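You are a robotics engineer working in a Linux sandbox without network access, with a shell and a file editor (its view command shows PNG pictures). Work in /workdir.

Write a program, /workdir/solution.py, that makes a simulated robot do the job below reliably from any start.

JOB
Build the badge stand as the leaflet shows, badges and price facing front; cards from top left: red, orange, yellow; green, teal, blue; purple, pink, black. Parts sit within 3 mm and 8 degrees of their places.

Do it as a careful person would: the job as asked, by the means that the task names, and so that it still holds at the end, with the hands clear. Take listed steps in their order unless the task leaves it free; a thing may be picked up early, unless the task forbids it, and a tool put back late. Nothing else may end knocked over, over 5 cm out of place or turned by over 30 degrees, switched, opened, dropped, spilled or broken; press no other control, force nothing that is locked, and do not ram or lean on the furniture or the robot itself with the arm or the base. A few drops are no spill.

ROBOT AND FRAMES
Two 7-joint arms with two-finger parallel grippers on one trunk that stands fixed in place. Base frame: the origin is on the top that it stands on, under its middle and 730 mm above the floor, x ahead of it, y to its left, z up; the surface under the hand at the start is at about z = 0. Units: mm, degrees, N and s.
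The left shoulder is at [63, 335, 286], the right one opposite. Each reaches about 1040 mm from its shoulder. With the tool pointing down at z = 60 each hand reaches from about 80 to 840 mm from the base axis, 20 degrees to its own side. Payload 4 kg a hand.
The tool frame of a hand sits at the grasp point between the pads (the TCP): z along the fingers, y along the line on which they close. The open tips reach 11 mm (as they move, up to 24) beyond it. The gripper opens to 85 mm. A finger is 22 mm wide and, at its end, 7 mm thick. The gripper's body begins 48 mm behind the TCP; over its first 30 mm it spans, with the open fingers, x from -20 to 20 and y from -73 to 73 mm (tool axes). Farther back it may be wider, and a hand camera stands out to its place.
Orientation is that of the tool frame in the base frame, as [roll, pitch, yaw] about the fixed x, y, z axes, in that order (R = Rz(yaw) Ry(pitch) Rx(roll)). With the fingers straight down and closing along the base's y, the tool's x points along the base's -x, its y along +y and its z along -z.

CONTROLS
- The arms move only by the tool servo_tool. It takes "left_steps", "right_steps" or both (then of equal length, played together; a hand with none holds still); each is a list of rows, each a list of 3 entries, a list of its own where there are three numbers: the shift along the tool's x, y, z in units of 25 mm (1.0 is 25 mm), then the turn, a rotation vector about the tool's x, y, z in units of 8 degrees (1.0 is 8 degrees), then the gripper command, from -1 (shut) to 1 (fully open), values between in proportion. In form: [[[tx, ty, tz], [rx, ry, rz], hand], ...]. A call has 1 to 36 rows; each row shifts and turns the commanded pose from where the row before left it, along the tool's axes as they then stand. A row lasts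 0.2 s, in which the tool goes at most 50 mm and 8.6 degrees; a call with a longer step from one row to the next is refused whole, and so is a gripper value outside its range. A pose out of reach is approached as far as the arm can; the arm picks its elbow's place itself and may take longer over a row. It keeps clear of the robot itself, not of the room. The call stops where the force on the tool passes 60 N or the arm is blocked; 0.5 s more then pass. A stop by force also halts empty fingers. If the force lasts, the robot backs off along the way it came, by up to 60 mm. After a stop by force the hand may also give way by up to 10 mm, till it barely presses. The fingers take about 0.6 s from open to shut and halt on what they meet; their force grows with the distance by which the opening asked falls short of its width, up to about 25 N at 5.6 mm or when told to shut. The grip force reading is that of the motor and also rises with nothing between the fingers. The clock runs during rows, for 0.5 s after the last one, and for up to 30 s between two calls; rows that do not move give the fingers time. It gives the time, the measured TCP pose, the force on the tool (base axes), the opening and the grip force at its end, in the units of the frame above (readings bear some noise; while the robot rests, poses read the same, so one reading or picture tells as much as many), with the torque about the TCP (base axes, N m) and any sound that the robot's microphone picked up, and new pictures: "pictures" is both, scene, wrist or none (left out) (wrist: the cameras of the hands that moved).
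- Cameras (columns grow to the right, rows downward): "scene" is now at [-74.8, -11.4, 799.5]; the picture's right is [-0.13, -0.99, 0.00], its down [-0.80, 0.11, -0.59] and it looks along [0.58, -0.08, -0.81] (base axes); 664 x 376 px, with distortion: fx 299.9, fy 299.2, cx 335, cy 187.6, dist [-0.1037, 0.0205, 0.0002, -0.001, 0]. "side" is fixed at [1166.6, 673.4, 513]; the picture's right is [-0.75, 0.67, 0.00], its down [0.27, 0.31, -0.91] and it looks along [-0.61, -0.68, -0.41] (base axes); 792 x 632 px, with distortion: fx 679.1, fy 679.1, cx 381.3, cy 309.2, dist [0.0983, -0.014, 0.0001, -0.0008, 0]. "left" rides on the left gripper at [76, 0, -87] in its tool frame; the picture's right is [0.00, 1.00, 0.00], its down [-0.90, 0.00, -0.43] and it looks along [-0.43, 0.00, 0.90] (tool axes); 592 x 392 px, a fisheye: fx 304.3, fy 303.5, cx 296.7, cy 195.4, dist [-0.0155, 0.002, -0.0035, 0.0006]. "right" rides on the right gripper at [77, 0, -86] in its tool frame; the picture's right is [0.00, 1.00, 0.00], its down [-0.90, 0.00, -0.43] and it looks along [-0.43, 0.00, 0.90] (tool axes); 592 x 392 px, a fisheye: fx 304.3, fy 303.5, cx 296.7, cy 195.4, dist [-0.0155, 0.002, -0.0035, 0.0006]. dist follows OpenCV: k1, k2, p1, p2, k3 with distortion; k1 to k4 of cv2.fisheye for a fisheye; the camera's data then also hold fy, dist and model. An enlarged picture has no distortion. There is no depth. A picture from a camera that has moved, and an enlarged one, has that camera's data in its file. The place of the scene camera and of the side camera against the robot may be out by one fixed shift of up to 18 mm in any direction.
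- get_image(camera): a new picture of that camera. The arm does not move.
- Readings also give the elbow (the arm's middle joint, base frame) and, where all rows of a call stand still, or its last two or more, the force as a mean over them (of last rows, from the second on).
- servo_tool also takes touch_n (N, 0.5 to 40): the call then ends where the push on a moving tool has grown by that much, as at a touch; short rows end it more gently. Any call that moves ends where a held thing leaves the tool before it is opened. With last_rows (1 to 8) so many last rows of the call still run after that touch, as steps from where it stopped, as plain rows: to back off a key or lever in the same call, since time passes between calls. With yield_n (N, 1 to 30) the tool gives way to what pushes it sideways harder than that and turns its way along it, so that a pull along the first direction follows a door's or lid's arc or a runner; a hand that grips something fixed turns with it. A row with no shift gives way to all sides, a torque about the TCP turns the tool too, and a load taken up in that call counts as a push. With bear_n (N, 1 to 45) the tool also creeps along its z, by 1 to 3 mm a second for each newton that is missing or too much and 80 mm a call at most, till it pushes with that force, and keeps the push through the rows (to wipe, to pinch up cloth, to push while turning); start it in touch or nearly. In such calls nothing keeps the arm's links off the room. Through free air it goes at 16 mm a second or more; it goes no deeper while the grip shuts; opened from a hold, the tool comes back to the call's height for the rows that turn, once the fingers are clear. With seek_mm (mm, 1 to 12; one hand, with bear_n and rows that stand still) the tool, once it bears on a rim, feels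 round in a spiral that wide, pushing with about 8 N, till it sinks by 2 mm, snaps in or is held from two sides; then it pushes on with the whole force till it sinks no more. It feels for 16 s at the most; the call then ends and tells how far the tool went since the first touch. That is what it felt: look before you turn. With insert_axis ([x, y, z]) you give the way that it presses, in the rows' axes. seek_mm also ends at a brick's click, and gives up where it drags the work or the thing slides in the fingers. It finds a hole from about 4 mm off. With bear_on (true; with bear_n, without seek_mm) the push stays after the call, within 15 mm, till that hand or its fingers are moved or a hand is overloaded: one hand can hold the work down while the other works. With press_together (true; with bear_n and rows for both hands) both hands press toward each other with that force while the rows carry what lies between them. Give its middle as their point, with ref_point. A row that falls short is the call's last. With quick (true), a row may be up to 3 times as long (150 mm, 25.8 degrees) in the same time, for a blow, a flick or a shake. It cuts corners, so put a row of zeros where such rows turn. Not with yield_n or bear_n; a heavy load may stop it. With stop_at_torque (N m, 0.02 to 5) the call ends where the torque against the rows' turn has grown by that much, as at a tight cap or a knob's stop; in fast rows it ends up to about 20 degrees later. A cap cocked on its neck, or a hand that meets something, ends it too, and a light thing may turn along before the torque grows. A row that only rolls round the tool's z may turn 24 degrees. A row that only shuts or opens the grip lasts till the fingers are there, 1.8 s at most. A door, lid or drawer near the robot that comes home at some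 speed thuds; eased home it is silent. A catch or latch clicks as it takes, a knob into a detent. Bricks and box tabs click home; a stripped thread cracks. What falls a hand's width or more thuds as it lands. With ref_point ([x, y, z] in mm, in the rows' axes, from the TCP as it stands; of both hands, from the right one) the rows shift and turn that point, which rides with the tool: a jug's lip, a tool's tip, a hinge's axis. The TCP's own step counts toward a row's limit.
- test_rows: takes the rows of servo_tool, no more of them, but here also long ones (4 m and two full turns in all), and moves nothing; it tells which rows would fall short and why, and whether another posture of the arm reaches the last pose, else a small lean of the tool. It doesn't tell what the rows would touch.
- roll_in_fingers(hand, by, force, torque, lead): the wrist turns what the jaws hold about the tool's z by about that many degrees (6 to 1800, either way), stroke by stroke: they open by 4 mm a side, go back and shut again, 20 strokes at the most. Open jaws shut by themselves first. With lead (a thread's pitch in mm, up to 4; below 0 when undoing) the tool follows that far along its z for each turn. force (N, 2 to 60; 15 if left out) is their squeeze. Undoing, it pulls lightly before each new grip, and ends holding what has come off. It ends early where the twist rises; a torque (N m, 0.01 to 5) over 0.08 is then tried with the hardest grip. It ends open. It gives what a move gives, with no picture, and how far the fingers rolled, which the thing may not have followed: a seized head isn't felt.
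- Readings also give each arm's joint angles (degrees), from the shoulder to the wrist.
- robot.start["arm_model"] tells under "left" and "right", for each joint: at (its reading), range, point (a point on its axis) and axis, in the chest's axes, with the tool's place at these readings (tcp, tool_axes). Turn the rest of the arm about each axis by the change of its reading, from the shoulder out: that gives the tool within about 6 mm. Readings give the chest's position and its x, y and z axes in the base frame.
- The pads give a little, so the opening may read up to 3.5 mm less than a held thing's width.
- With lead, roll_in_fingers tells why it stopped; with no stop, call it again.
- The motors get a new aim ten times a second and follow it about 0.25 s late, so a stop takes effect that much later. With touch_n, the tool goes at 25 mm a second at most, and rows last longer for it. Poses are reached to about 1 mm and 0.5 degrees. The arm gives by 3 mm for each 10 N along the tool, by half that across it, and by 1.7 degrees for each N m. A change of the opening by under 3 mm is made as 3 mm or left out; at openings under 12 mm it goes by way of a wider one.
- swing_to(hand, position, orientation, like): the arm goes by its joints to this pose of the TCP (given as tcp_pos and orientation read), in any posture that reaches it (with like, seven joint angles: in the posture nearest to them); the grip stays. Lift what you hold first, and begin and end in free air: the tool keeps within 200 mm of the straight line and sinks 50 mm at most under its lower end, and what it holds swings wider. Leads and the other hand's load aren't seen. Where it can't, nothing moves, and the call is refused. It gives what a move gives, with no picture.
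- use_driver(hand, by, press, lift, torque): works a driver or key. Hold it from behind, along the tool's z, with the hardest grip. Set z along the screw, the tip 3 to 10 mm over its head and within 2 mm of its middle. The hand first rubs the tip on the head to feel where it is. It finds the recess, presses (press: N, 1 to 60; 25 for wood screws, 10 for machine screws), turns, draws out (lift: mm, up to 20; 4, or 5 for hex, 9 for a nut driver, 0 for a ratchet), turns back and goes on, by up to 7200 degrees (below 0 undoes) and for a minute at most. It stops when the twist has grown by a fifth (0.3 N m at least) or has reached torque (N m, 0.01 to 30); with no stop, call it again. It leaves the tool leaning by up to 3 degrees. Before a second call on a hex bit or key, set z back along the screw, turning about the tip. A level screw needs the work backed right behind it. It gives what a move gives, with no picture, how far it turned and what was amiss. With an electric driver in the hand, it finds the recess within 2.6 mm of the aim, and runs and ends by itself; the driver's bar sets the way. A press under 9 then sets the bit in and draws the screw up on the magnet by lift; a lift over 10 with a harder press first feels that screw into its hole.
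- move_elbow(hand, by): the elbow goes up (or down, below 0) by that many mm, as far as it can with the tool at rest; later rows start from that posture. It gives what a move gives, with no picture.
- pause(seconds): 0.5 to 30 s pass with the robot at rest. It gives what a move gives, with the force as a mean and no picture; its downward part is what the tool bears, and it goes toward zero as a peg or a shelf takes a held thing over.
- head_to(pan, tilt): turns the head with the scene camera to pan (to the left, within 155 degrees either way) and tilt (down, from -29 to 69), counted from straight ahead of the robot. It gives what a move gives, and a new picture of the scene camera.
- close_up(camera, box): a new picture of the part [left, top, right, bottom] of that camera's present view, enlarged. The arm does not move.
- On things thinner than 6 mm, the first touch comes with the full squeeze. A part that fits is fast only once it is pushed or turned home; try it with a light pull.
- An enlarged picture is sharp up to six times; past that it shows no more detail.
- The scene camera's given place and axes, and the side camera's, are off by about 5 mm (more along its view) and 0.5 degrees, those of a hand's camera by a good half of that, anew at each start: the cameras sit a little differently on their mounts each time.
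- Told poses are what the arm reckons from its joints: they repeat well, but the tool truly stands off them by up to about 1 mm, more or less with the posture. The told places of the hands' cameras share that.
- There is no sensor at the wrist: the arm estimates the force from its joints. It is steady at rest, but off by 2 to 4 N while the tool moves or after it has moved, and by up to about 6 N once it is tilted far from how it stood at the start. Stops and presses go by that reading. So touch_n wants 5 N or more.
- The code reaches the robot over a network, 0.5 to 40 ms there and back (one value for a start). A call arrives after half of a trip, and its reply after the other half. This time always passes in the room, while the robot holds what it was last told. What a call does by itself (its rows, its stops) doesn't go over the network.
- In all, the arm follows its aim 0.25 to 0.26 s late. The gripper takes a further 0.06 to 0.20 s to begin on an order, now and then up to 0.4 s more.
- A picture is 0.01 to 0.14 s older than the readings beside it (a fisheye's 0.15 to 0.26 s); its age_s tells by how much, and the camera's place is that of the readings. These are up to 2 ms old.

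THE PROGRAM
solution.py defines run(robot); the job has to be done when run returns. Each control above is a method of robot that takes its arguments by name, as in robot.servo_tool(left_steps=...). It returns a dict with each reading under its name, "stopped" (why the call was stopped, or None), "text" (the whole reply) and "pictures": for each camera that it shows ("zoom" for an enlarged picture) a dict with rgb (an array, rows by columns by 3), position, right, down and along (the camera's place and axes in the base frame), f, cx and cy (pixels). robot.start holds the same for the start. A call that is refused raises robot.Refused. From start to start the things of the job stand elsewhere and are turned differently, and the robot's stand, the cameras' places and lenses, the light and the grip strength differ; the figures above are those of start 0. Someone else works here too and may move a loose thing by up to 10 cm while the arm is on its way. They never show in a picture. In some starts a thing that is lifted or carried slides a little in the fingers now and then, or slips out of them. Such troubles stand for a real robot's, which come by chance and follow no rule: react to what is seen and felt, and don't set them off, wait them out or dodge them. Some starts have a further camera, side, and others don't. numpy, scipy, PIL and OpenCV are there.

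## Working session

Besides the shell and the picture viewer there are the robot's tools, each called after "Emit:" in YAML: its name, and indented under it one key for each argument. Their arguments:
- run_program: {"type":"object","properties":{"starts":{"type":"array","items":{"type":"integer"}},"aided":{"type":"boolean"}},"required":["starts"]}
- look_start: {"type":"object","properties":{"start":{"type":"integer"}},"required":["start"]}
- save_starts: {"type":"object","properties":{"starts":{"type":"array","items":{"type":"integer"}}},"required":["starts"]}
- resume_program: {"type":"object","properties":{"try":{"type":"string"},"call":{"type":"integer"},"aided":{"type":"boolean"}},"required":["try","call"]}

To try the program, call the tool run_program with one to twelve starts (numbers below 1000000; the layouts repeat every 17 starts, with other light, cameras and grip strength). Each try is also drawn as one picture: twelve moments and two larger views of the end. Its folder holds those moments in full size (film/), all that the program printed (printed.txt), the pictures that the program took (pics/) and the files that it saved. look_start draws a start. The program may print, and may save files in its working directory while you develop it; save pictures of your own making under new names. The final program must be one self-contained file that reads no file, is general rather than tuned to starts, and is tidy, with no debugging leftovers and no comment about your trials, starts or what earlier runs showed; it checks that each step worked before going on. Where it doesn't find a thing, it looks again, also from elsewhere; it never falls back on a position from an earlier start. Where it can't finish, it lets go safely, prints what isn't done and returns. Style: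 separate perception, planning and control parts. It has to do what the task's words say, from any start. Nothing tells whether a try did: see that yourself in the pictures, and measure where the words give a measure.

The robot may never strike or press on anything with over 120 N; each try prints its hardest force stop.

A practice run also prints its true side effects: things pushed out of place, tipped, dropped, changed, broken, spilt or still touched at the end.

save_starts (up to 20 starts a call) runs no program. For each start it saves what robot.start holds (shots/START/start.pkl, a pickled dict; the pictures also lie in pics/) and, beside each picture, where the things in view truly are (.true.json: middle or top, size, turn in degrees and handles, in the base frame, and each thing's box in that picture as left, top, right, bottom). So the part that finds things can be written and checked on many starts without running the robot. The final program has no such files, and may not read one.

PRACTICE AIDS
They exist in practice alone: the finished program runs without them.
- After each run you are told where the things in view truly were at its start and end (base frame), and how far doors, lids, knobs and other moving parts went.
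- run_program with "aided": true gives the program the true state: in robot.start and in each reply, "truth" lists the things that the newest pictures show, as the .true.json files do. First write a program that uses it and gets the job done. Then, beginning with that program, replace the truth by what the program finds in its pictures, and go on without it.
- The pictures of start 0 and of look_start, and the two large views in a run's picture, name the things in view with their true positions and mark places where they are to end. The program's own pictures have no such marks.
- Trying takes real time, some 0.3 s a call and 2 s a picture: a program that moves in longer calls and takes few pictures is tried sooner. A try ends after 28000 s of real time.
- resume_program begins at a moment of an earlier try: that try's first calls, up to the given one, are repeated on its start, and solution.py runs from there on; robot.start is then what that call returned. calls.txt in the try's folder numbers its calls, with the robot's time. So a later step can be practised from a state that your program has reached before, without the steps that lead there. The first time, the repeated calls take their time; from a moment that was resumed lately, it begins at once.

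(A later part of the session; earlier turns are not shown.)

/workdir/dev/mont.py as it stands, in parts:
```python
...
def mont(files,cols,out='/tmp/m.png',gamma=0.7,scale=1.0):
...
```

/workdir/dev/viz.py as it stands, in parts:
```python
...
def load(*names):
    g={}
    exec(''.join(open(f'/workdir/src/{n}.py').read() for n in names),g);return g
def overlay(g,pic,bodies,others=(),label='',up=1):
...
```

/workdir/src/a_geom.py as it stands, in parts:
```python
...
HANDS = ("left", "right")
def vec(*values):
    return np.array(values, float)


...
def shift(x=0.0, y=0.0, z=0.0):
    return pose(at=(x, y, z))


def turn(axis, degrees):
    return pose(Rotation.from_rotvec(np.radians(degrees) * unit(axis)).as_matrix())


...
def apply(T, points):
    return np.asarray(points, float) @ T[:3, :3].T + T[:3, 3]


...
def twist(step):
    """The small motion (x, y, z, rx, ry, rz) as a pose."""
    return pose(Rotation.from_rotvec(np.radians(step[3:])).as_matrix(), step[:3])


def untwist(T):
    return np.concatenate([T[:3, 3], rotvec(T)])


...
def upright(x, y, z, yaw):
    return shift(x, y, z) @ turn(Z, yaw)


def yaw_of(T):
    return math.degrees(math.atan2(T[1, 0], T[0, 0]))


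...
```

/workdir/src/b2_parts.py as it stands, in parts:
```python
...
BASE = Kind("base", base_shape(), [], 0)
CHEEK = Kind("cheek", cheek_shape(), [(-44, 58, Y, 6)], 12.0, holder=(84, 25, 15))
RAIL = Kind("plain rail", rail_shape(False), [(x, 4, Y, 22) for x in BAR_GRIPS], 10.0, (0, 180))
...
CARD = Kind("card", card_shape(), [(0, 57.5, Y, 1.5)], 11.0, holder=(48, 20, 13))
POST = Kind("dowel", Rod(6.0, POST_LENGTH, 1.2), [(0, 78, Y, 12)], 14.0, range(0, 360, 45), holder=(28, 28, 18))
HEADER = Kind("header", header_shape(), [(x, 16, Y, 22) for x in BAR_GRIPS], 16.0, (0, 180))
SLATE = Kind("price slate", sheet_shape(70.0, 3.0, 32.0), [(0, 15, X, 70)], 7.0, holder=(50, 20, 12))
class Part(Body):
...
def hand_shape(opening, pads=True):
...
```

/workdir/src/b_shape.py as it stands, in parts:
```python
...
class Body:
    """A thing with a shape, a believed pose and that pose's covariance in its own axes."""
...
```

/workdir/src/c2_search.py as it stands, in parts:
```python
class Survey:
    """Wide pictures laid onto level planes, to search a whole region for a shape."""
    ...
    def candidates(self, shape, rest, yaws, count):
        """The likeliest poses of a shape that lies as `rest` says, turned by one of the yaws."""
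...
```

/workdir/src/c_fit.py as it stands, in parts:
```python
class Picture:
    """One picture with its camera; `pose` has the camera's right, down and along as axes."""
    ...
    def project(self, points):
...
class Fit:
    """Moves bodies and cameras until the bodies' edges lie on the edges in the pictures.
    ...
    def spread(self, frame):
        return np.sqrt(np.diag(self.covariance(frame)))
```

```bash
cd /workdir && cat src/c2_search.py src/d_kin.py src/f_control.py dev/viz.py dev/mont.py dev/e4.py
```

```text
class Survey:
    """Wide pictures laid onto level planes, to search a whole region for a shape."""

    CELL = 2.0

    def __init__(self, pictures, low, high):
        self.pictures = pictures
        xs, ys = (np.arange(a, b, self.CELL) for a, b in zip(low, high))
        self.grid = np.stack([*np.meshgrid(xs, ys, indexing="ij"), np.zeros((len(xs), len(ys)))], -1)
        self.padded = [cv2.getOptimalDFTSize(n + 80) for n in self.grid.shape[:2]]
        self.fields = [self.edge_field(p) for p in pictures]
        self.levels = {}

    @staticmethod
    def edge_field(picture):
        """For each pixel the edge's direction and strength as a tensor, and whether no hand hides it."""
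        level = picture.rgb.mean(-1, keepdims=True) + 25
        dv, du = (2 * g / level for g in np.gradient(picture.rgb, axis=(0, 1)))
        tensor = np.stack([(du * du).mean(-1), (du * dv).mean(-1), (dv * dv).mean(-1)], -1)
        tensor = cv2.GaussianBlur(tensor, (0, 0), 1.0)
        tensor /= tensor[..., :1] + tensor[..., 2:] + 0.07 ** 2
        open_view = np.ones(level.shape[:2], np.uint8)
        for body in picture.screens:
            for corners in body.corners().reshape(-1, 8, 3):
                if apply(inv(picture.pose), corners)[:, 2].min() > 15:
                    cv2.fillConvexPoly(open_view, cv2.convexHull(picture.project(corners).astype(np.int32)), 0)
        return np.dstack([tensor, cv2.erode(open_view, np.ones((7, 7)))]).astype(np.float32)

    def level(self, z):
        """Spectra of the evidence for level edges (by direction) and for upright ones at that height."""
        if z not in self.levels:
            lying = standing = count = 0
            for picture, field in zip(self.pictures, self.fields):
                uv = picture.project(self.grid + z * Z)
                uu, uv_, vv, seen = np.moveaxis(picture.sample(uv, field), -1, 0)
                seen = seen * picture.holds(uv)
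                a, b = np.gradient(uv[..., 0]), np.gradient(uv[..., 1])
                xx, xy, yy = (uu * a[i] * a[j] + uv_ * (a[i] * b[j] + b[i] * a[j]) + vv * b[i] * b[j]
                              for i, j in ((0, 0), (0, 1), (1, 1)))
                edge = seen * (uu + vv) * (xx - yy + 2j * xy) / (xx + yy + 1e-9)
                away = (self.grid - picture.pose[:3, 3]) @ np.array([1, 1j, 0])
                lying = lying + edge
                standing = standing - (edge * np.conj(away) ** 2).real / (np.abs(away) ** 2 + 30 ** 2)
                count = count + seen
            self.levels[z] = [scipy.fft.fft2((m / (count + 0.5)).astype(np.complex64), self.padded)
                              for m in (lying, standing)]
        return self.levels[z]

    def scores(self, rows, T):
        """How well the pictures show these probes at pose T, for each shift of T over the grid."""
        mid = apply(T, (rows[:, 0:3] + rows[:, 3:6]) / 2)
        run = (rows[:, 3:6] - rows[:, 0:3]) @ T[:3, :3].T
        weight = np.linalg.norm(run, axis=1)
        standing = np.abs(unit(run)[:, 2]) > 0.9
        upward = (rows[:, 6:12].reshape(-1, 2, 3) @ T[2, :3]).max(1) > 0.5
        heights = np.where(standing, np.round(mid[:, 2] / 12) * 12, np.round(mid[:, 2]))
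        value = np.where(standing, 1, -np.conj(unit(run) @ np.array([1, 1j, 0])) ** 2) * weight
        used = np.where(standing, mid[:, 2] > T[2, 3] + 14, upward)
        cells = np.round(-mid[:, :2] / self.CELL).astype(int) % self.padded
        total = 0
        for which, z in set(zip(standing[used].astype(int), heights[used])):
            group = used & (standing == which) & (heights == z)
            kernel = np.zeros(self.padded, np.complex64)
            np.add.at(kernel, tuple(cells[group].T), value[group])
            total = total + scipy.fft.fft2(kernel) * self.level(z)[which]
        return scipy.fft.ifft2(total).real[:self.grid.shape[0], :self.grid.shape[1]] / weight[used].sum()

    def candidates(self, shape, rest, yaws, count):
        """The likeliest poses of a shape that lies as `rest` says, turned by one of the yaws."""
        rows = shape.probes(vec(1, 0, 1000))
        if isinstance(shape, Rod):
            rows = shape.landmarks()
        best, best_yaw = np.full(self.grid.shape[:2], -np.inf), np.zeros(self.grid.shape[:2])
        for yaw in yaws:
            score = self.scores(rows, turn(Z, yaw) @ rest)
            best_yaw[score > best] = yaw
            best = np.maximum(best, score)
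        peaks = np.argwhere(best == ndimage.maximum_filter(best, 7))
        peaks = peaks[np.argsort(-best[tuple(peaks.T)])[:count]]
        return [(best[i, j], upright(*self.grid[i, j], best_yaw[i, j]) @ rest) for i, j in peaks]


def colours_at(body, points, face, pictures, others):
    """The colours that the pictures show at these points of one of the body's faces."""
    points, normal = apply(body.pose, points), body.pose[:3, :3] @ face
    seen = [np.zeros((0, 3))]
    for picture in pictures:
        eye = picture.pose[:3, 3]
        uv = picture.project(points)
        keep = picture.holds(uv) & (unit(eye - points) @ normal > 0.2)
        for other in [o for o in others if o is not body] + picture.screens:
            keep &= ~hidden(points, eye, other, 1.0)
        if keep.any():
            seen.append(picture.sample(uv[keep]))
    return np.vstack(seen)


def patch(xs, y, zs):
    return np.array([(x, y, z) for x in xs for z in zs], float)


# ============================================================================
# Planning: postures, paths, grips and viewpoints.
# ============================================================================


class Kinematics:
    """One arm's joints: where they put the tool, and the elbow-up posture for a tool pose."""

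    def __init__(self, start, hand):
        model = start["arm_model"][hand]
        chest = pose(np.array(start["chest axes"], float).T, start["chest position"])
        self.zero = np.array(model["at"], float)
        self.limits = np.array(model["range"], float)
        self.points = apply(chest, model["point"])
        self.axes = unit(np.array(model["axis"], float) @ chest[:3, :3].T)
        tool_axes = Rotation.from_matrix(np.array(model["tool_axes"], float).T).as_matrix()
        self.tool = chest @ pose(tool_axes, model["tcp"])
        self.shoulder = self.points[1]
        self.wrist_back = np.linalg.norm(self.points[5] - self.tool[:3, 3])
        self.spin_sign = np.sign(self.axes[6] @ self.tool[:3, 2])
        stretched = self.chain(vec(0, 0, 0, 0, 0, 0, 0))[1]
        self.upper = np.linalg.norm(stretched[3] - stretched[1])
        self.span = np.linalg.norm(stretched[5] - stretched[1])

    def chain(self, joints):
        """The tool's pose, and a point on and the direction of each joint's axis."""
        rots = Rotation.from_rotvec(np.radians(joints - self.zero)[:, None] * self.axes).as_matrix()
        T, points, axes = np.eye(4), [], []
        for R, point, axis in zip(rots, self.points, self.axes):
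            points.append(T[:3, :3] @ point + T[:3, 3])
            axes.append(T[:3, :3] @ axis)
            T = T @ pose(R, point - R @ point)
        return T @ self.tool, np.array(points), np.array(axes)

    def wrist(self, T):
        return T[:3, 3] - self.wrist_back * T[:3, 2]

    def slack(self, T):
        """How much farther the arm could stretch."""
        return self.span - np.linalg.norm(self.wrist(T) - self.shoulder)

    def elbow(self, T):
        line = self.wrist(T) - self.shoulder
        length = min(np.linalg.norm(line), self.span)
        along = (length ** 2 + self.upper ** 2 - (self.span - self.upper) ** 2) / (2 * length)
        up = unit(np.cross(np.cross(line, Z), line))
        return self.shoulder + along * unit(line) + math.sqrt(max(self.upper ** 2 - along ** 2, 0)) * up

    def drawn_in(self, T, slack=15.0):
        """T, moved level toward the shoulder as far as it takes to reach it."""
        inward = unit((self.shoulder - self.wrist(T)) * vec(1, 1, 0))
        for _ in range(60):
            if self.slack(T) >= slack:
                break
            T = shift(*5 * inward) @ T
        return T

    def posture(self, T):
        """Joint angles for the pose with the elbow over the arm's line, or None."""
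        if self.slack(T) < 4:
            return None
        wrist = self.wrist(T) - self.shoulder
        q = vec(math.degrees(math.atan2(wrist[1], wrist[0])) * self.axes[0][2], 35, 0, 75, 0, 70, 0)
        local = self.chain(q)[0][:3, :3].T @ T[:3, :3]
        q[6] = self.spin_sign * math.degrees(math.atan2(local[1, 0] - local[0, 1], local[0, 0] + local[1, 1]))
        free = [0, 1, 3, 4, 5, 6]
        for _ in range(40):
            now, points, axes = self.chain(q)
            error = np.concatenate([(T[:3, 3] - now[:3, 3]) / 300, np.radians(rotvec(T @ inv(now)))])
            if np.abs(error).max() < 1e-3:
                q[6] = (q[6] + 180) % 360 - 180
                inside = (q > self.limits[:, 0] + 3) & (q < self.limits[:, 1] - 3)
                return q if inside.all() else None
            J = np.vstack([np.cross(axes, now[:3, 3] - points).T / 300, axes.T])[:, free]
            step = np.degrees(np.linalg.solve(J.T @ J + 1e-4 * np.eye(6), J.T @ error))
            q[free] += step * min(1.0, 25 / np.abs(step).max())
        return None

    def reaches(self, T, slack=8.0):
        """Whether T can be held with room to spare in every joint."""
        joints = self.posture(T) if self.slack(T) >= slack else None
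        return joints is not None and abs(joints[6]) < 155 and abs(joints[5]) < 108 and abs(joints[4]) < 110

    def line(self, A, B):
        """The way from A to B as a function of 0 to 1, turning the wrist the way its joint allows."""
        ends = [self.posture(T) for T in (A, B)] if gap(A, B)[1] > 30 else [None]
        spin = 0.0 if any(q is None for q in ends) else self.spin_sign * (ends[1][6] - ends[0][6])
        step = untwist(inv(A) @ B @ turn(Z, -spin))
        whirl = np.linalg.norm(step[3:] + spin * Z) + 0.2 * min(np.linalg.norm(step[3:]), abs(spin))
        return (lambda s: A @ twist(step * s) @ turn(Z, spin * s)), np.linalg.norm(step[:3]), whirl

    def rows(self, start, waypoints, pace):
        """Poses one row apart through the waypoints, starting and ending each stretch gently."""
        poses = []
        for A, B in zip([start] + waypoints, waypoints):
            way, length, whirl = self.line(A, B)
            effort = max(length / pace, whirl / 7.5)
            speeds = np.ones(max(1, math.ceil(effort)))
            if length > 30 and pace > 20 or whirl > 12:
                speeds = np.concatenate([[0.4], np.ones(max(1, math.ceil(effort - 0.7))), [0.3]])
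            poses += [way(s) for s in np.cumsum(speeds) / speeds.sum()]
        return poses


def look_pose(target, distance, heading, dip, above=8.0):
    """The tool pose whose camera sees the target from that far, `dip` below level and `above` its middle."""
    T = tool_down(heading, 90 - dip - 25.5 + above)
    sight = apply(turn(Z, heading) @ turn(Y, dip), X)
    return shift(*(np.asarray(target, float) - distance * sight - T[:3, :3] @ CAMERA_MOUNT[:3, 3])) @ T


# ============================================================================
# Control: one arm's motion, grip and camera.
# ============================================================================


class Trouble(Exception):
    """A step did not work."""


class Arm:
    """Drives one arm and remembers what it was last told and what it holds."""

    def __init__(self, robot, side, readings):
        self.robot, self.side, self.readings = robot, side, readings
        self.kin = Kinematics(robot.start, side)
        self.lens = robot.start["pictures"][side]
        self.mount = Body("mount", None, np.eye(4))
        self.aim = self.pose
        self.opening = 85.0
        self.load = None
        self.hold = None

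    def read(self, name):
        return self.readings[f"{self.side}_{name}"]

    @property
    def pose(self):
        return pose(Rotation.from_euler("xyz", self.read("orientation"), degrees=True).as_matrix(), self.read("tcp_pos"))

    @property
    def width(self):
        return min(max(self.read("gripper_width"), 0.0), 85.0)

    def bodies(self, T=None, opening=None):
        """The hand and forearm as they stand, or as they would stand at T."""
        elbow = vec(*self.read("elbow")) if T is None else self.kin.elbow(T)
        T = self.pose if T is None else T
        hand = Body("hand", hand_shape(self.width if opening is None else opening), T)
        return [hand, link_body(self.kin.wrist(T), elbow, 50)]

    def call(self, action, **arguments):
        reply = action(**arguments)
        self.readings.update(reply)
        if self.load is not None:
            self.load.pose = self.pose @ self.hold
        return reply["stopped"]

    def follow(self, poses, rest=0, **options):
        """Goes through the poses, one a row, then rests; returns why it stopped early, if it did."""
        grip = float(np.clip(self.opening / 42.5 - 1, -1, 1))
        poses = list(poses) + [poses[-1] if len(poses) else self.aim] * rest
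        for first in range(0, len(poses), 36):
            batch = [self.aim] + poses[first:first + 36]
            steps = [untwist(inv(a) @ b) for a, b in zip(batch, batch[1:])]
            rows = [[(step[:3] / 25).tolist(), (step[3:] / 8).tolist(), grip] for step in steps]
            stopped = self.call(self.robot.servo_tool, **{f"{self.side}_steps": rows}, pictures="none", **options)
            distance, angle = gap(batch[-1], self.pose)
            if stopped or "bear_n" in options or distance > 25 or angle > 10:
                self.aim = self.pose
                return stopped
            self.aim = batch[-1]
        return None

    def move(self, waypoints, rest=2, pace=45.0, **options):
        """Runs smoothly through the waypoints."""
        stopped = self.follow(self.kin.rows(self.aim, waypoints, pace), rest, **options)
        if not stopped and rest >= 2:
            self.aim = blend(self.aim, self.pose, 0.4)
        return stopped

    def swing(self, T):
        """Goes to T by the joints, into the elbow-up posture."""
        angles = Rotation.from_matrix(T[:3, :3]).as_euler("xyz", degrees=True)
        self.call(self.robot.swing_to, hand=self.side, position=T[:3, 3].tolist(), orientation=angles.tolist(),
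                  like=self.kin.posture(T).tolist())
        self.aim = self.pose

    def grip(self, opening):
        self.opening = opening
        self.follow([], rest=3)

    def box_around(self, points, margin=10.0):
        """The part of the camera's picture that holds the points."""
        view = Picture(self.lens, self.mount)
        view.stance.pose = self.pose @ CAMERA_MOUNT
        uv = view.project(points)
        low, high = uv.min(0) - margin, uv.max(0) + margin
        low, high = np.clip(low, 0, view.size - 41), np.clip(high, 40, view.size - 1)
        return [*low.tolist(), *np.maximum(high, low + 40).tolist()]

    def picture(self, screens, points=None):
        """A wide picture, or a close-up of the points."""
        if points is None:
            data = self.robot.get_image(camera=self.side)["pictures"][self.side]
        else:
            data = self.robot.close_up(camera=self.side, box=self.box_around(points))["pictures"]["zoom"]
        return Picture(data, self.mount, screens)


import cv2,numpy as np,sys
sys.path.insert(0,'/workdir/dev');from mont import mont
def load(*names):
    g={}
    exec(''.join(open(f'/workdir/src/{n}.py').read() for n in names),g);return g
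def overlay(g,pic,bodies,others=(),label='',up=1):
    im=np.clip(pic.rgb[...,::-1],0,255).astype(np.uint8).copy()
    if up>1: im=cv2.resize(im,None,fx=up,fy=up,interpolation=cv2.INTER_CUBIC)
    for b in bodies:
        p=g['Probes'](pic,b,list(bodies)+list(others))
        for a,c in zip(*p.ends):
            m=(a+c)/2;a=m+(a-m)*.5;c=m+(c-m)*.5
            cv2.line(im,tuple(int(v) for v in ((a+.5)*up-.5)*16),tuple(int(v) for v in ((c+.5)*up-.5)*16),(255,0,255),1,cv2.LINE_AA,4)
    cv2.putText(im,label,(5,22),0,.7,(0,255,255),2)
    return im
import sys,cv2,numpy as np
def mont(files,cols,out='/tmp/m.png',gamma=0.7,scale=1.0):
    ims=[cv2.imread(f) if isinstance(f,str) else f for f in files]
    h=max(i.shape[0] for i in ims);w=max(i.shape[1] for i in ims)
    ims=[np.pad(i,((0,h-i.shape[0]),(0,w-i.shape[1]),(0,0))) for i in ims]
    while len(ims)%cols: ims.append(np.zeros_like(ims[0]))
    m=np.vstack([np.hstack(ims[i:i+cols]) for i in range(0,len(ims),cols)])
    m=((m/255.)**gamma*255).astype(np.uint8)
    if scale!=1: m=cv2.resize(m,None,fx=scale,fy=scale,interpolation=cv2.INTER_AREA)
    cv2.imwrite(out,m)
if __name__=='__main__': mont(sys.argv[2:],int(sys.argv[1]))
import pickle
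def run(robot):
    rd=dict(robot.start);A={h:Arm(robot,h,rd) for h in HANDS};log=[]
    def shot(a,tag,pts=None):
        d=robot.get_image(camera=a.side)['pictures'][a.side] if pts is None else robot.close_up(camera=a.side,box=a.box_around(pts))['pictures']['zoom']
        log.append(dict(d,cam=a.side,tag=tag,screens=[(h,A[h].pose,A[h].width) for h in HANDS]))
    for h,s in(('left',1),('right',-1)):
        a=A[h];a.move([at_height(a.aim,max(a.aim[2,3],340))],rest=0);a.swing(shift(480,s*300,330)@tool_down(-s*90))
    for h,s in(('left',1),('right',-1)):
        a=A[h]
        for x,y,hd in[(520,290,-90*s),(640,110,-90*s),(690,230,180),(530,210,180)]:
            T=shift(x,s*y,250)@tool_down(hd);print(a.kin.reaches(T),a.move([T],rest=3),a.read('joint angles'));shot(a,'wide')
        a.move([shift(480,s*300,330)@tool_down(-s*90)])
    c=vec(569,15,29);B=Part(BASE,upright(*c,0))
    for h,s in(('left',1),('right',-1)):
        a=A[h]
        for hd,dip in[(-90*s,70),(180,85),(90*s,80)]:
            T=look_pose(c,290,hd,dip);print(a.kin.reaches(T),a.move([T],rest=3),a.read('joint angles'));shot(a,'cal',B.corners()*1+np.sign(B.corners()-c)*vec(25,0,0))
        a.move([shift(480,s*300,330)@tool_down(-s*90)])
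    pickle.dump(log,open('log.pkl','wb'))
```

View /workdir/start0/pics/000_scene.png

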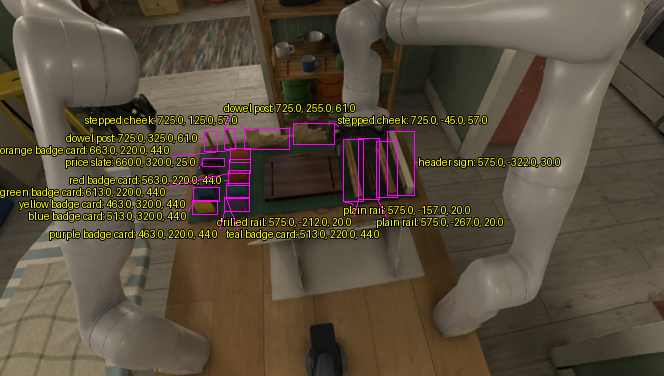

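View /workdir/start0/pics/000_side.png

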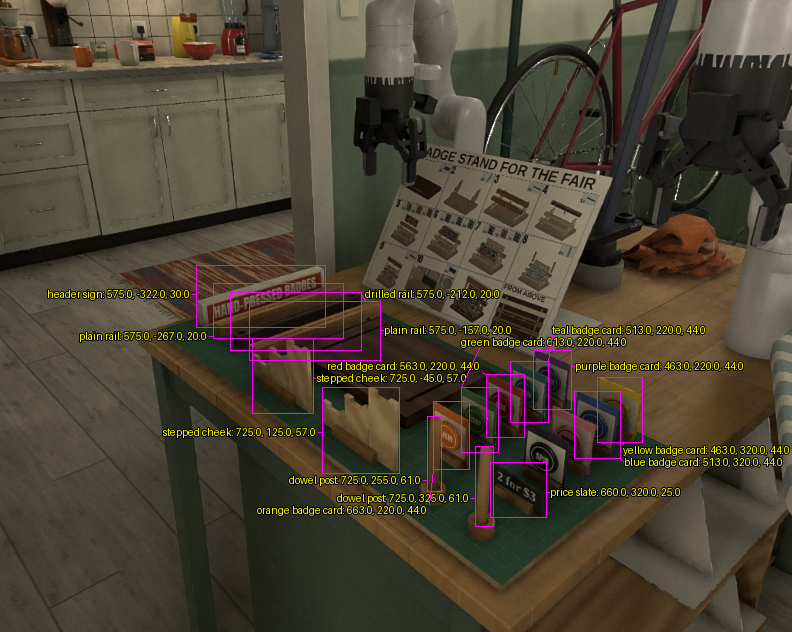

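```bash
cd /workdir && python3 -c "
import pickle,sys,numpy as np
sys.path.insert(0,'dev');from mont import mont
log=pickle.load(open('runs/007_start15/log.pkl','rb'))
mont([np.ascontiguousarray(np.asarray(d['rgb'])[...,::-1]) for d in log if d['tag']=='wide'],3,gamma=1)
print(log[0].keys())
"; cat shots/15/pics/000_scene.true.json | head -c 3000; ls shots/15/pics
```

```text
dict_keys(['position', 'right', 'down', 'along', 'f', 'cx', 'cy', 'fy', 'dist', 'model', 'age_s', 'rgb', 'cam', 'tag', 'screens'])
{"time_s": 0.0, "things": [{"name": "stepped cheek", "centre": [775.0, -45.0, 57.0], "size": [140.0, 6.0, 95.0], "yaw": 90.0, "tilt": 0, "foot_top_z": [9.0, 104.0], "box": [256, 125, 280, 146]}, {"name": "stepped cheek", "centre": [775.0, 125.0, 57.0], "size": [140.0, 6.0, 95.0], "yaw": 90.0, "tilt": 0, "foot_top_z": [9.0, 104.0], "box": [211, 135, 254, 156]}, {"name": "plain rail", "centre": [710.0, -366.0, 11.0], "size": [256.0, 22.0, 22.0], "yaw": 0.0, "tilt": 0, "foot_top_z": [0.0, 22.0], "box": [345, 116, 371, 161]}, {"name": "plain rail", "centre": [625.0, -267.0, 20.0], "size": [256.0, 22.0, 22.0], "yaw": 180.0, "tilt": 0, "foot_top_z": [9.0, 31.0], "box": [329, 130, 354, 181]}, {"name": "drilled rail", "centre": [625.0, -212.0, 20.0], "size": [256.0, 22.0, 22.0], "yaw": 180.0, "tilt": 0, "foot_top_z": [9.0, 31.0], "box": [316, 134, 340, 185]}, {"name": "dowel post", "centre": [775.0, 255.0, 61.0], "size": [12.0, 12.0, 104.0], "yaw": 90.0, "tilt": 0, "foot_top_z": [9.0, 113.0], "box": [192, 138, 205, 157]}, {"name": "dowel post", "centre": [775.0, 325.0, 61.0], "size": [12.0, 12.0, 104.0], "yaw": 90.0, "tilt": 0, "foot_top_z": [9.0, 113.0], "box": [174, 143, 188, 162]}, {"name": "header sign", "centre": [625.0, -322.0, 30.0], "size": [256.0, 22.0, 42.0], "yaw": 180.0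, "tilt": 0, "foot_top_z": [9.0, 51.0], "box": [341, 124, 369, 178]}, {"name": "price slate", "centre": [710.0, 320.0, 25.0], "size": [70.0, 3.0, 32.0], "yaw": 90.0, "tilt": 0, "foot_top_z": [9.0, 41.0], "box": [175, 167, 197, 173]}, {"name": "red badge card", "centre": [613.0, 220.0, 44.0], "size": [56.0, 6.0, 70.0], "yaw": 90.0, "tilt": 2, "foot_top_z": [9.0, 79.0], "box": [199, 174, 222, 188]}, {"name": "orange badge card", "centre": [713.0, 220.0, 44.0], "size": [56.0, 6.0, 70.0], "yaw": 90.0, "tilt": 2, "foot_top_z": [9.0, 79.0], "box": [199, 154, 221, 167]}, {"name": "yellow badge card", "centre": [513.0, 320.0, 44.0], "size": [56.0, 6.0, 70.0], "yaw": 90.0, "tilt": 2, "foot_top_z": [9.0, 79.0], "box": [169, 204, 194, 219]}, {"name": "green badge card", "centre": [663.0, 220.0, 44.0], "size": [56.0, 6.0, 70.0], "yaw": 90.0, "tilt": 2, "foot_top_z": [9.0, 79.0], "box": [199, 164, 221, 177]}, {"name": "teal badge card", "centre": [563.0, 220.0, 44.0], "size": [56.0, 6.0, 70.0], "yaw": 90.0, "tilt": 2, "foot_top_z": [9.0, 79.0], "box": [199, 185, 223, 199]}, {"name": "blue badge card", "centre": [563.0, 320.0, 44.0], "size": [56.0, 6.0, 70.0], "yaw": 90.0, "tilt": 2, "foot_top_z": [9.0, 79.0], "box": [169, 192, 194, 206]}, {"name": "purple badge card", "centre": [513.0, 220.0, 44.0], "size": [56.0, 6.0, 70.0], "yaw": 90.0, "tilt": 2, "foot_top_z": [9.0, 79.0], "box": [199, 197, 223, 212]}]}000_left.json
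000_left.png
000_left.true.json
000_right.json
000_right.png
000_right.true.json
000_scene.json
000_scene.png
000_scene.true.json
000_side.json
000_side.png
000_side.true.json
```

View /tmp/m.png

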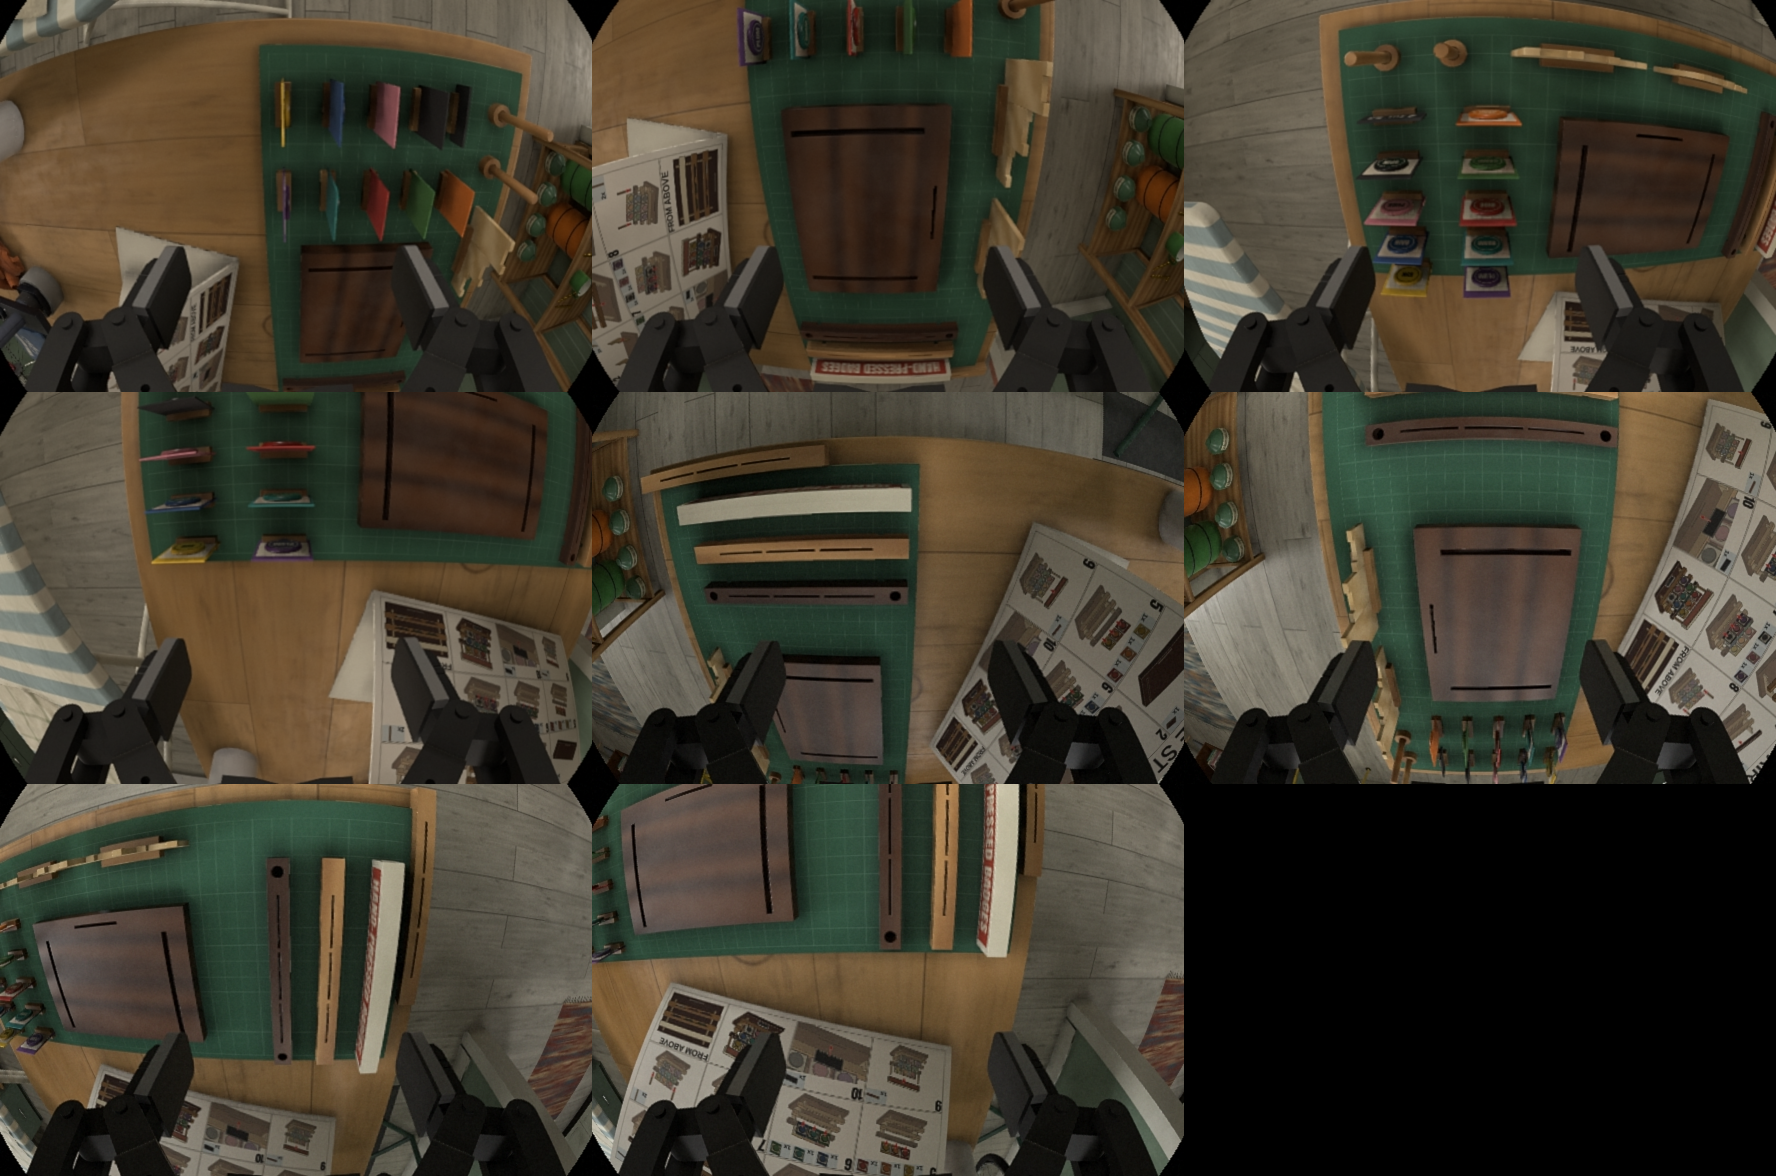

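```bash
cd /workdir && cat > dev/t_find.py <<'EOF'
import pickle,sys,time,json,numpy as np,glob
sys.path.insert(0,'dev');from viz import *
g=load('a_geom','b_shape','b2_parts','c_fit','c2_search');globals().update(g)
def pics(st,tags):
    log=pickle.load(open(f'runs/007_start{st}/log.pkl','rb'))
    return [Picture(d,M[d['cam']],[Body('hand',hand_shape(w),T) for h,T,w in d['screens']]) for d in log if d['tag'] in tags]
for st in map(int,sys.argv[1:]):
    M={h:Body('mount',None,np.eye(4)) for h in HANDS}
    W=pics(st,['wide']);C=pics(st,['cal'])
    t=time.time();S=Survey(W,(330,-470),(920,470))
    c=S.candidates(BASE.shape,shift(z=29),range(0,360,2),4)
    print(st,'base',round(time.time()-t,1),[(round(float(s),2),T[:2,3],yaw_of(T)) for s,T in c])
    B=Part(BASE,c[0][1])
    t=time.time()
    f=Fit(W,[B],{B:[5,5,.3,.05,.05,1.5],**{m:[4,4,4,.4,.4,.4] for m in M.values()}})
    print(np.round(untwist(B.pose),2),f.support[B],[np.round(untwist(m.pose),2) for m in M.values()],round(time.time()-t,1))
    t=time.time()
    fr={B:[2,2,.2,.05,.05,.5],**{m:[3,3,3,.3,.3,.3] for m in M.values()},**{p.stance:[.4,.4,.4,.04,.04,.04] for p in W+C}}
    f=Fit(W+C,[B],fr,starts=6)
    print(np.round(untwist(B.pose),2),f.support[B],[np.round(untwist(m.pose),2) for m in M.values()],round(time.time()-t,1),f.spread(M['left']).round(2))
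    S=Survey(W,(330,-470),(920,470))
    for k,z,yaws,n in[(HEADER,9,np.arange(0,180,1.5),3),(RAIL,9,np.arange(0,180,1.5),6),(RAIL,0,np.arange(0,180,1.5),4),(CHEEK,9,range(0,360,3),4),(POST,9,[0],5),(CARD,9,range(0,180,6),14),(SLATE,9,range(0,180,6),5)]:
        t=time.time();c=S.candidates(k.shape,shift(z=z),yaws,n)
        print(k.name,z,round(time.time()-t,1),' '.join(f'{s:.2f}({T[0,3]:.0f},{T[1,3]:.0f},{yaw_of(T):.0f})' for s,T in c))
EOF
python3 dev/t_find.py 7 13 14 15
```

```text
7 base 2.0 [(0.63, array([570.,  16.]), 0.0), (0.51, array([554.,  16.]), 178.0), (0.37, array([570., -10.]), 2.0), (0.35, array([558.,  -2.]), -90.00000000000001)]
[5.6859e+02 1.6100e+01 2.9050e+01 5.0000e-02 5.0000e-02 4.0000e-02] 0.8627780792142157 [array([ 1.67, -1.05,  3.51, -0.11, -0.21,  0.08]), array([ 2.85, -0.38,  5.5 , -0.  ,  0.15, -0.14])] 0.3
[5.6845e+02 1.6320e+01 2.9040e+01 7.0000e-02 7.0000e-02 3.0000e-02] 0.8917988659411331 [array([ 1.38, -1.83,  3.97, -0.21, -0.2 ,  0.11]), array([ 2.37, -0.74,  5.19, -0.08,  0.22, -0.16])] 0.8 [0.35 0.35 0.27 0.05 0.05 0.06]
header 9 3.2 0.70(576,-320,0) 0.48(576,-344,0) 0.45(472,52,88)
plain rail 9 1.4 0.76(448,50,88) 0.73(612,-262,3) 0.57(458,82,88) 0.56(450,112,88) 0.55(574,-210,0) 0.53(446,-12,88)
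plain rail 0 1.4 0.68(444,48,88) 0.65(610,-262,3) 0.62(454,50,88) 0.62(464,50,90)
cheek 9 7.2 0.48(724,-44,-90) 0.45(724,126,-90) 0.39(730,12,93) 0.38(724,50,90)
dowel 9 0.6 0.41(724,326,0) 0.39(724,256,0) 0.26(496,-270,0) 0.24(882,-316,0) 0.24(882,-368,0)
card 9 0.7 0.68(562,220,90) 0.67(660,222,90) 0.65(510,222,90) 0.64(460,220,90) 0.63(350,-90,66) 0.62(560,322,90) 0.62(460,322,90) 0.57(610,322,90) 0.57(730,4,102) 0.56(610,220,90) 0.55(510,322,90) 0.54(734,-28,96) 0.52(868,292,168) 0.52(730,62,78)
price slate 9 0.5 0.66(464,4,90) 0.65(464,38,90) 0.65(464,50,90) 0.64(462,-22,90) 0.64(462,-32,90)
13 base 1.3 [(0.64, array([568.,  16.]), 0.0), (0.42, array([536.,  16.]), 180.0), (0.38, array([568., -16.]), -1.9999999999999918), (0.33, array([568.,  46.]), 0.0)]
[ 5.7009e+02  1.4260e+01  2.8990e+01 -3.0000e-02  1.0000e-02  5.0000e-02] 0.8395824598518858 [array([ 3.45,  0.36, -0.82,  0.3 , -0.09, -0.32]), array([ 2.16,  0.75, -1.63,  0.47,  0.14, -0.03])] 0.2
[ 5.7007e+02  1.4430e+01  2.8920e+01 -3.0000e-02  2.0000e-02  3.0000e-02] 0.8803832219757252 [array([ 2.61, -1.07, -0.1 ,  0.15, -0.  , -0.24]), array([ 1.96, -0.57, -0.78,  0.31,  0.13, -0.1 ])] 0.5 [0.37 0.38 0.27 0.06 0.06 0.06]
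header 9 2.4 0.69(762,-144,90) 0.51(762,-112,90) 0.51(760,-54,92)
plain rail 9 1.0 0.77(576,-158,0) 0.73(576,-268,0) 0.60(576,-212,0) 0.45(758,-132,90) 0.44(382,-60,96) 0.44(382,-52,96)
plain rail 0 1.0 0.66(576,-156,0) 0.65(574,-268,0) 0.52(576,-212,0) 0.48(762,-136,90)
cheek 9 6.3 0.45(726,-46,-90) 0.44(726,126,-90) 0.39(730,12,93) 0.38(738,-56,-78)
dowel 9 0.8 0.42(726,254,0) 0.41(726,324,0) 0.25(692,-268,0) 0.25(888,-320,0) 0.24(558,128,0)
card 9 0.9 0.66(462,218,90) 0.66(662,220,90) 0.65(562,218,90) 0.58(562,320,90) 0.58(512,220,90) 0.55(334,-70,84) 0.54(732,2,102) 0.54(348,-358,54) 0.53(612,220,90) 0.53(462,320,90) 0.52(512,318,90) 0.52(750,-66,90) 0.52(736,-30,96) 0.51(772,-64,90)
price slate 9 0.8 0.60(750,-126,90) 0.60(750,-144,90) 0.60(748,-48,90) 0.60(748,-60,90) 0.59(652,30,78)
14 base 1.6 [(0.5, array([520.,  12.]), 0.0), (0.36, array([522., -24.]), 2.0), (0.35, array([520.,  -8.]), 0.0), (0.32, array([522., -48.]), 2.0)]
[5.2007e+02 1.3990e+01 2.8910e+01 2.0000e-02 3.0000e-02 5.0000e-02] 0.8571934370394257 [array([-0.43,  1.35, -2.15,  0.38, -0.09, -0.29]), array([ -1.68,   6.72, -11.35,   0.23,  -0.23,  -0.19])] 0.3
[5.2017e+02 1.4050e+01 2.8830e+01 1.0000e-02 4.0000e-02 8.0000e-02] 0.8933826024196542 [array([-0.98,  0.11, -1.77,  0.26, -0.02, -0.23]), array([ -1.67,   5.5 , -10.49,   0.11,  -0.27,  -0.25])] 0.6 [0.37 0.44 0.27 0.07 0.06 0.06]
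header 9 2.2 0.66(488,-352,0) 0.49(556,-252,2) 0.46(576,-160,2)
plain rail 9 1.0 0.79(570,-156,2) 0.77(550,-254,2) 0.59(526,-214,0) 0.51(508,-160,3) 0.49(630,-154,2) 0.48(610,-252,2)
plain rail 0 0.9 0.69(546,-254,2) 0.68(568,-154,2) 0.49(524,-212,0) 0.47(358,-4,93)
cheek 9 5.8 0.51(676,-46,-90) 0.47(676,126,-90) 0.44(750,-46,-93) 0.44(750,-28,-93)
dowel 9 0.5 0.49(676,324,0) 0.41(676,254,0) 0.29(450,-160,0) 0.27(664,-250,0) 0.26(432,-256,0)
card 9 0.6 0.72(512,218,90) 0.71(412,218,90) 0.67(612,218,90) 0.61(462,318,90) 0.61(512,318,90) 0.59(462,218,90) 0.58(562,218,90) 0.57(752,-20,84) 0.57(754,-4,90) 0.57(754,4,90) 0.57(670,6,78) 0.57(684,8,108) 0.56(412,318,90) 0.56(756,18,90)
price slate 9 0.5 0.60(610,24,90) 0.58(602,26,78) 0.58(480,-224,0) 0.58(682,88,84) 0.57(492,-224,0)
15 base 1.1 [(0.65, array([620.,  18.]), 0.0), (0.4, array([582.,  18.]), 180.0), (0.36, array([620., -10.]), 2.0), (0.34, array([620.,  48.]), 0.0)]
[ 6.1978e+02  1.5270e+01  2.9040e+01 -2.0000e-02 -1.0000e-02  5.0000e-02] 0.8653895764246751 [array([ 2.34, -1.21,  1.14, -0.05,  0.15,  0.15]), array([ 1.57, -2.01,  4.  ,  0.05,  0.02,  0.14])] 0.2
[ 6.1981e+02  1.5510e+01  2.9040e+01 -2.0000e-02 -2.0000e-02  5.0000e-02] 0.8977700669825319 [array([ 2.22, -1.31,  1.  , -0.05,  0.14,  0.12]), array([ 1.06, -1.85,  3.77,  0.03,  0.06,  0.19])] 0.5 [0.36 0.39 0.27 0.06 0.06 0.06]
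header 9 2.2 0.68(626,-322,0) 0.48(624,-344,0) 0.39(682,-322,0)
plain rail 9 1.0 0.74(626,-266,0) 0.58(626,-212,0) 0.53(708,-364,0) 0.50(566,-266,0) 0.49(664,-350,0) 0.49(684,-266,0)
plain rail 0 1.0 0.68(626,-266,0) 0.62(710,-366,0) 0.49(626,-212,0) 0.49(648,-364,0)
cheek 9 7.1 0.56(776,-44,-90) 0.48(776,126,-90) 0.44(776,48,90) 0.43(776,0,90)
dowel 9 0.6 0.42(776,256,0) 0.39(774,326,0) 0.26(608,130,0) 0.23(596,-98,0) 0.23(506,-212,0)
card 9 0.7 0.68(714,220,90) 0.67(512,220,90) 0.65(612,320,90) 0.65(612,220,90) 0.64(772,4,90) 0.64(562,220,90) 0.59(374,-28,66) 0.59(512,320,90) 0.58(780,-2,90) 0.57(662,320,90) 0.56(662,220,90) 0.55(772,28,90) 0.55(780,-38,90) 0.54(778,-28,102)
price slate 9 0.5 0.63(388,64,72) 0.59(702,26,78) 0.57(418,58,78) 0.56(702,4,102) 0.56(710,320,90)
```

```bash
cd /workdir && python3 -c "
import pickle,sys,numpy as np
sys.path.insert(0,'dev');from mont import mont
ims=[]
for st in (7,13,14):
    log=pickle.load(open(f'runs/007_start{st}/log.pkl','rb'))
    w=[np.ascontiguousarray(np.asarray(d['rgb'])[...,::-1]) for d in log if d['tag']=='wide']
    ims+=[w[0],w[4],w[7]]
mont(ims,3,gamma=.8)
"; python3 -c "
import sys;sys.path.insert(0,'/workdir/dev');from mont import mont
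import os
mont([f'/workdir/shots/{i}/pics/000_scene.png' for i in (1,2,3,5,7,8,10,12,14)],3,out='/tmp/m2.png',gamma=.8,scale=.8)"
```

```text
(no output)
```

View /tmp/m.png

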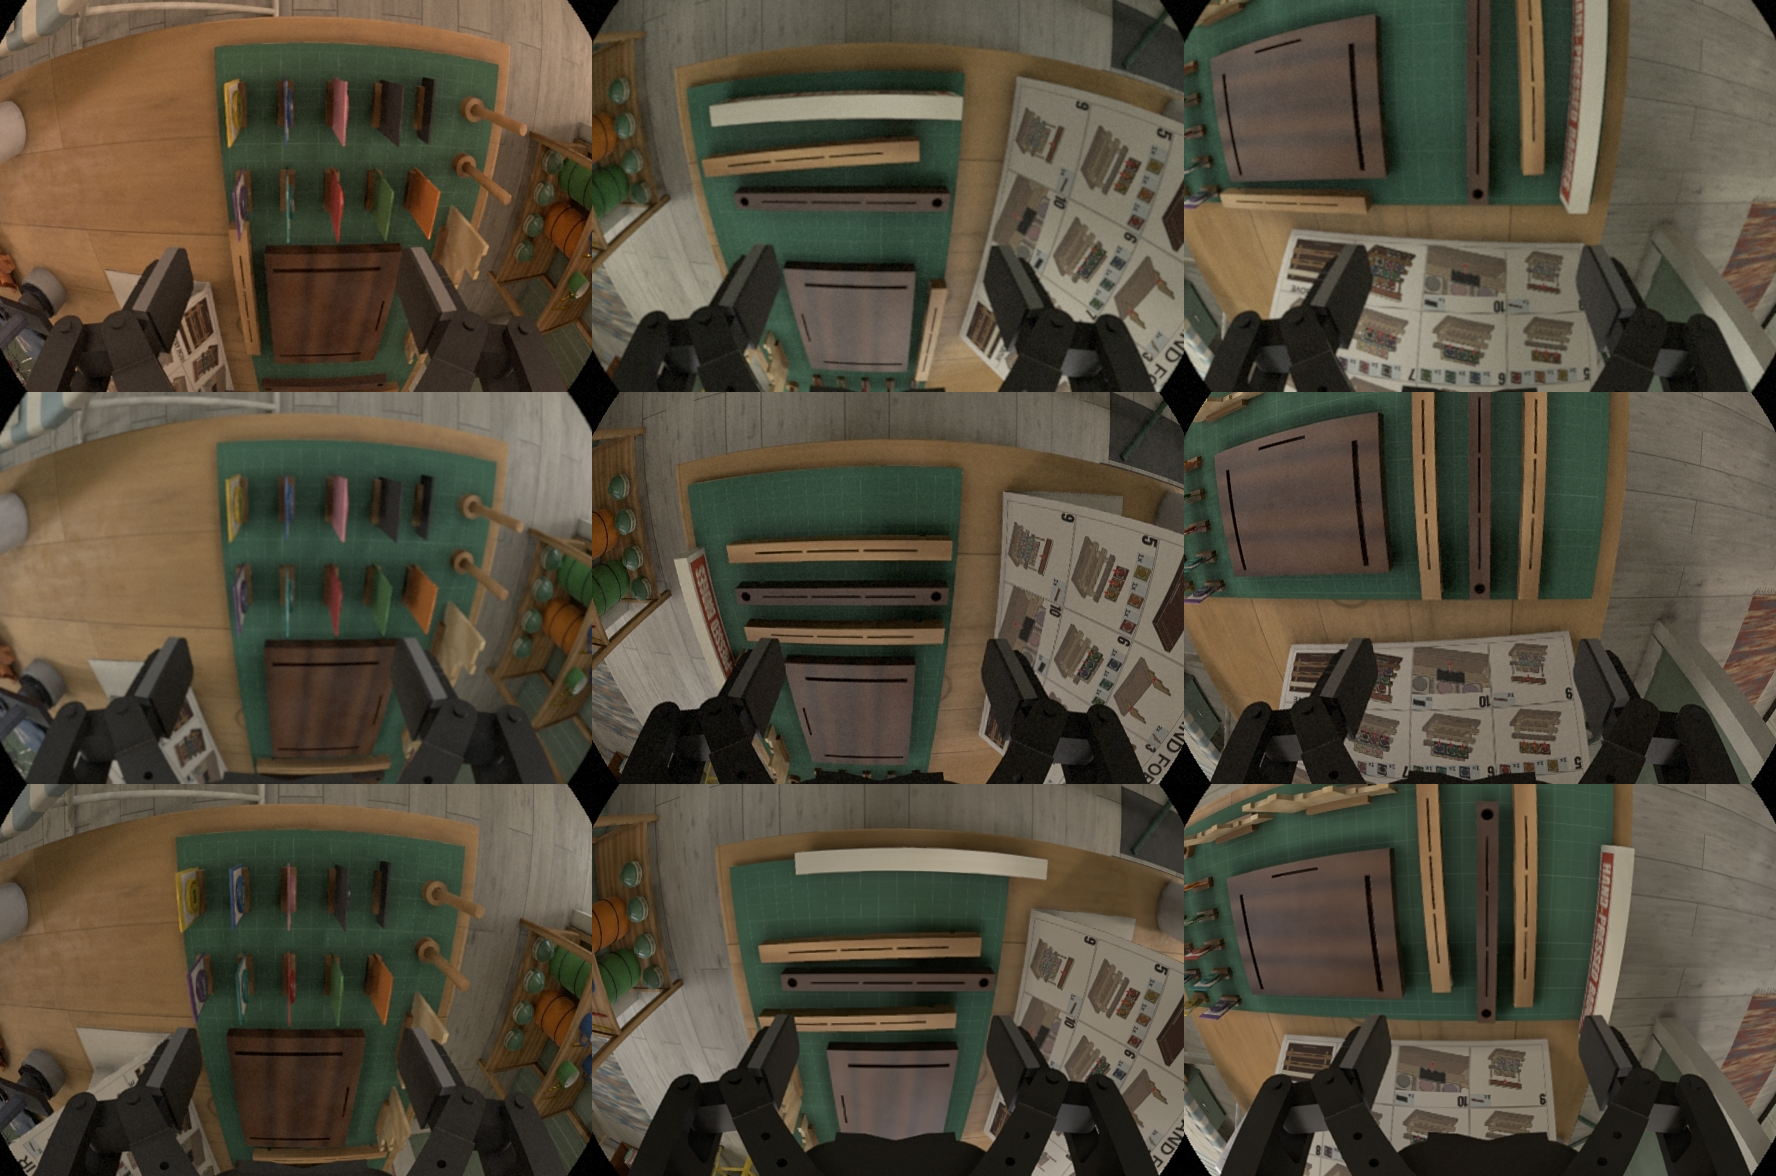

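```bash
cd /workdir && cat > dev/t_leaf.py <<'EOF'
import pickle,sys,time,json,numpy as np,glob
sys.path.insert(0,'dev');from viz import *
from scipy.optimize import least_squares
g=load('a_geom','b_shape','b2_parts','c_fit','c2_search');globals().update(g)
np.set_printoptions(suppress=True,precision=1)
def pics(st,tags):
    log=pickle.load(open(f'runs/007_start{st}/log.pkl','rb'))
    return [Picture(d,M[d['cam']],[Body('hand',hand_shape(w),T) for h,T,w in d['screens']]) for d in log if d['tag'] in tags]
M={'left':Body('m',None,twist(vec(1.38,-1.83,3.97,-0.21,-0.2,0.11))),'right':Body('m',None,twist(vec(2.37,-0.74,5.19,-0.08,0.22,-0.16)))}
W=pics(7,['wide'])
def ground(p,uv,z=0):
    r=least_squares(lambda q:p.project(vec(*q,z))-uv,[450,0]);return r.x
print(ground(W[4],vec(426,77)),ground(W[4],vec(368,333)),ground(W[7],vec(109,230)))
s=pickle.load(open('shots/0/start.pkl','rb'));p=Picture(s['pictures']['side'])
uv=np.array([(423,141),(613,177),(362,283)],float)
def f(q):
    T=upright(q[0],q[1],0,q[2])@turn(Y,-q[3]);h=q[4];w=195
    return np.concatenate([(p.project(apply(T,[(0,-w,h),(0,w,h),(0,-w,0)]))-uv).ravel()])
r=least_squares(f,[390,0,0,25,280]);print(r.x,r.fun)
mont([overlay(g,W[i],[]) for i in(1,3,5)],3)
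EOF
python3 dev/t_leaf.py
```

```text
[ 368.8 -354.5] [386.8  65.2] [385.5  66.8]
[344.  -84.    5.6  36.  309.1] [ 1.8  3.2 -2.4 -3.   1.1  2.7]
```

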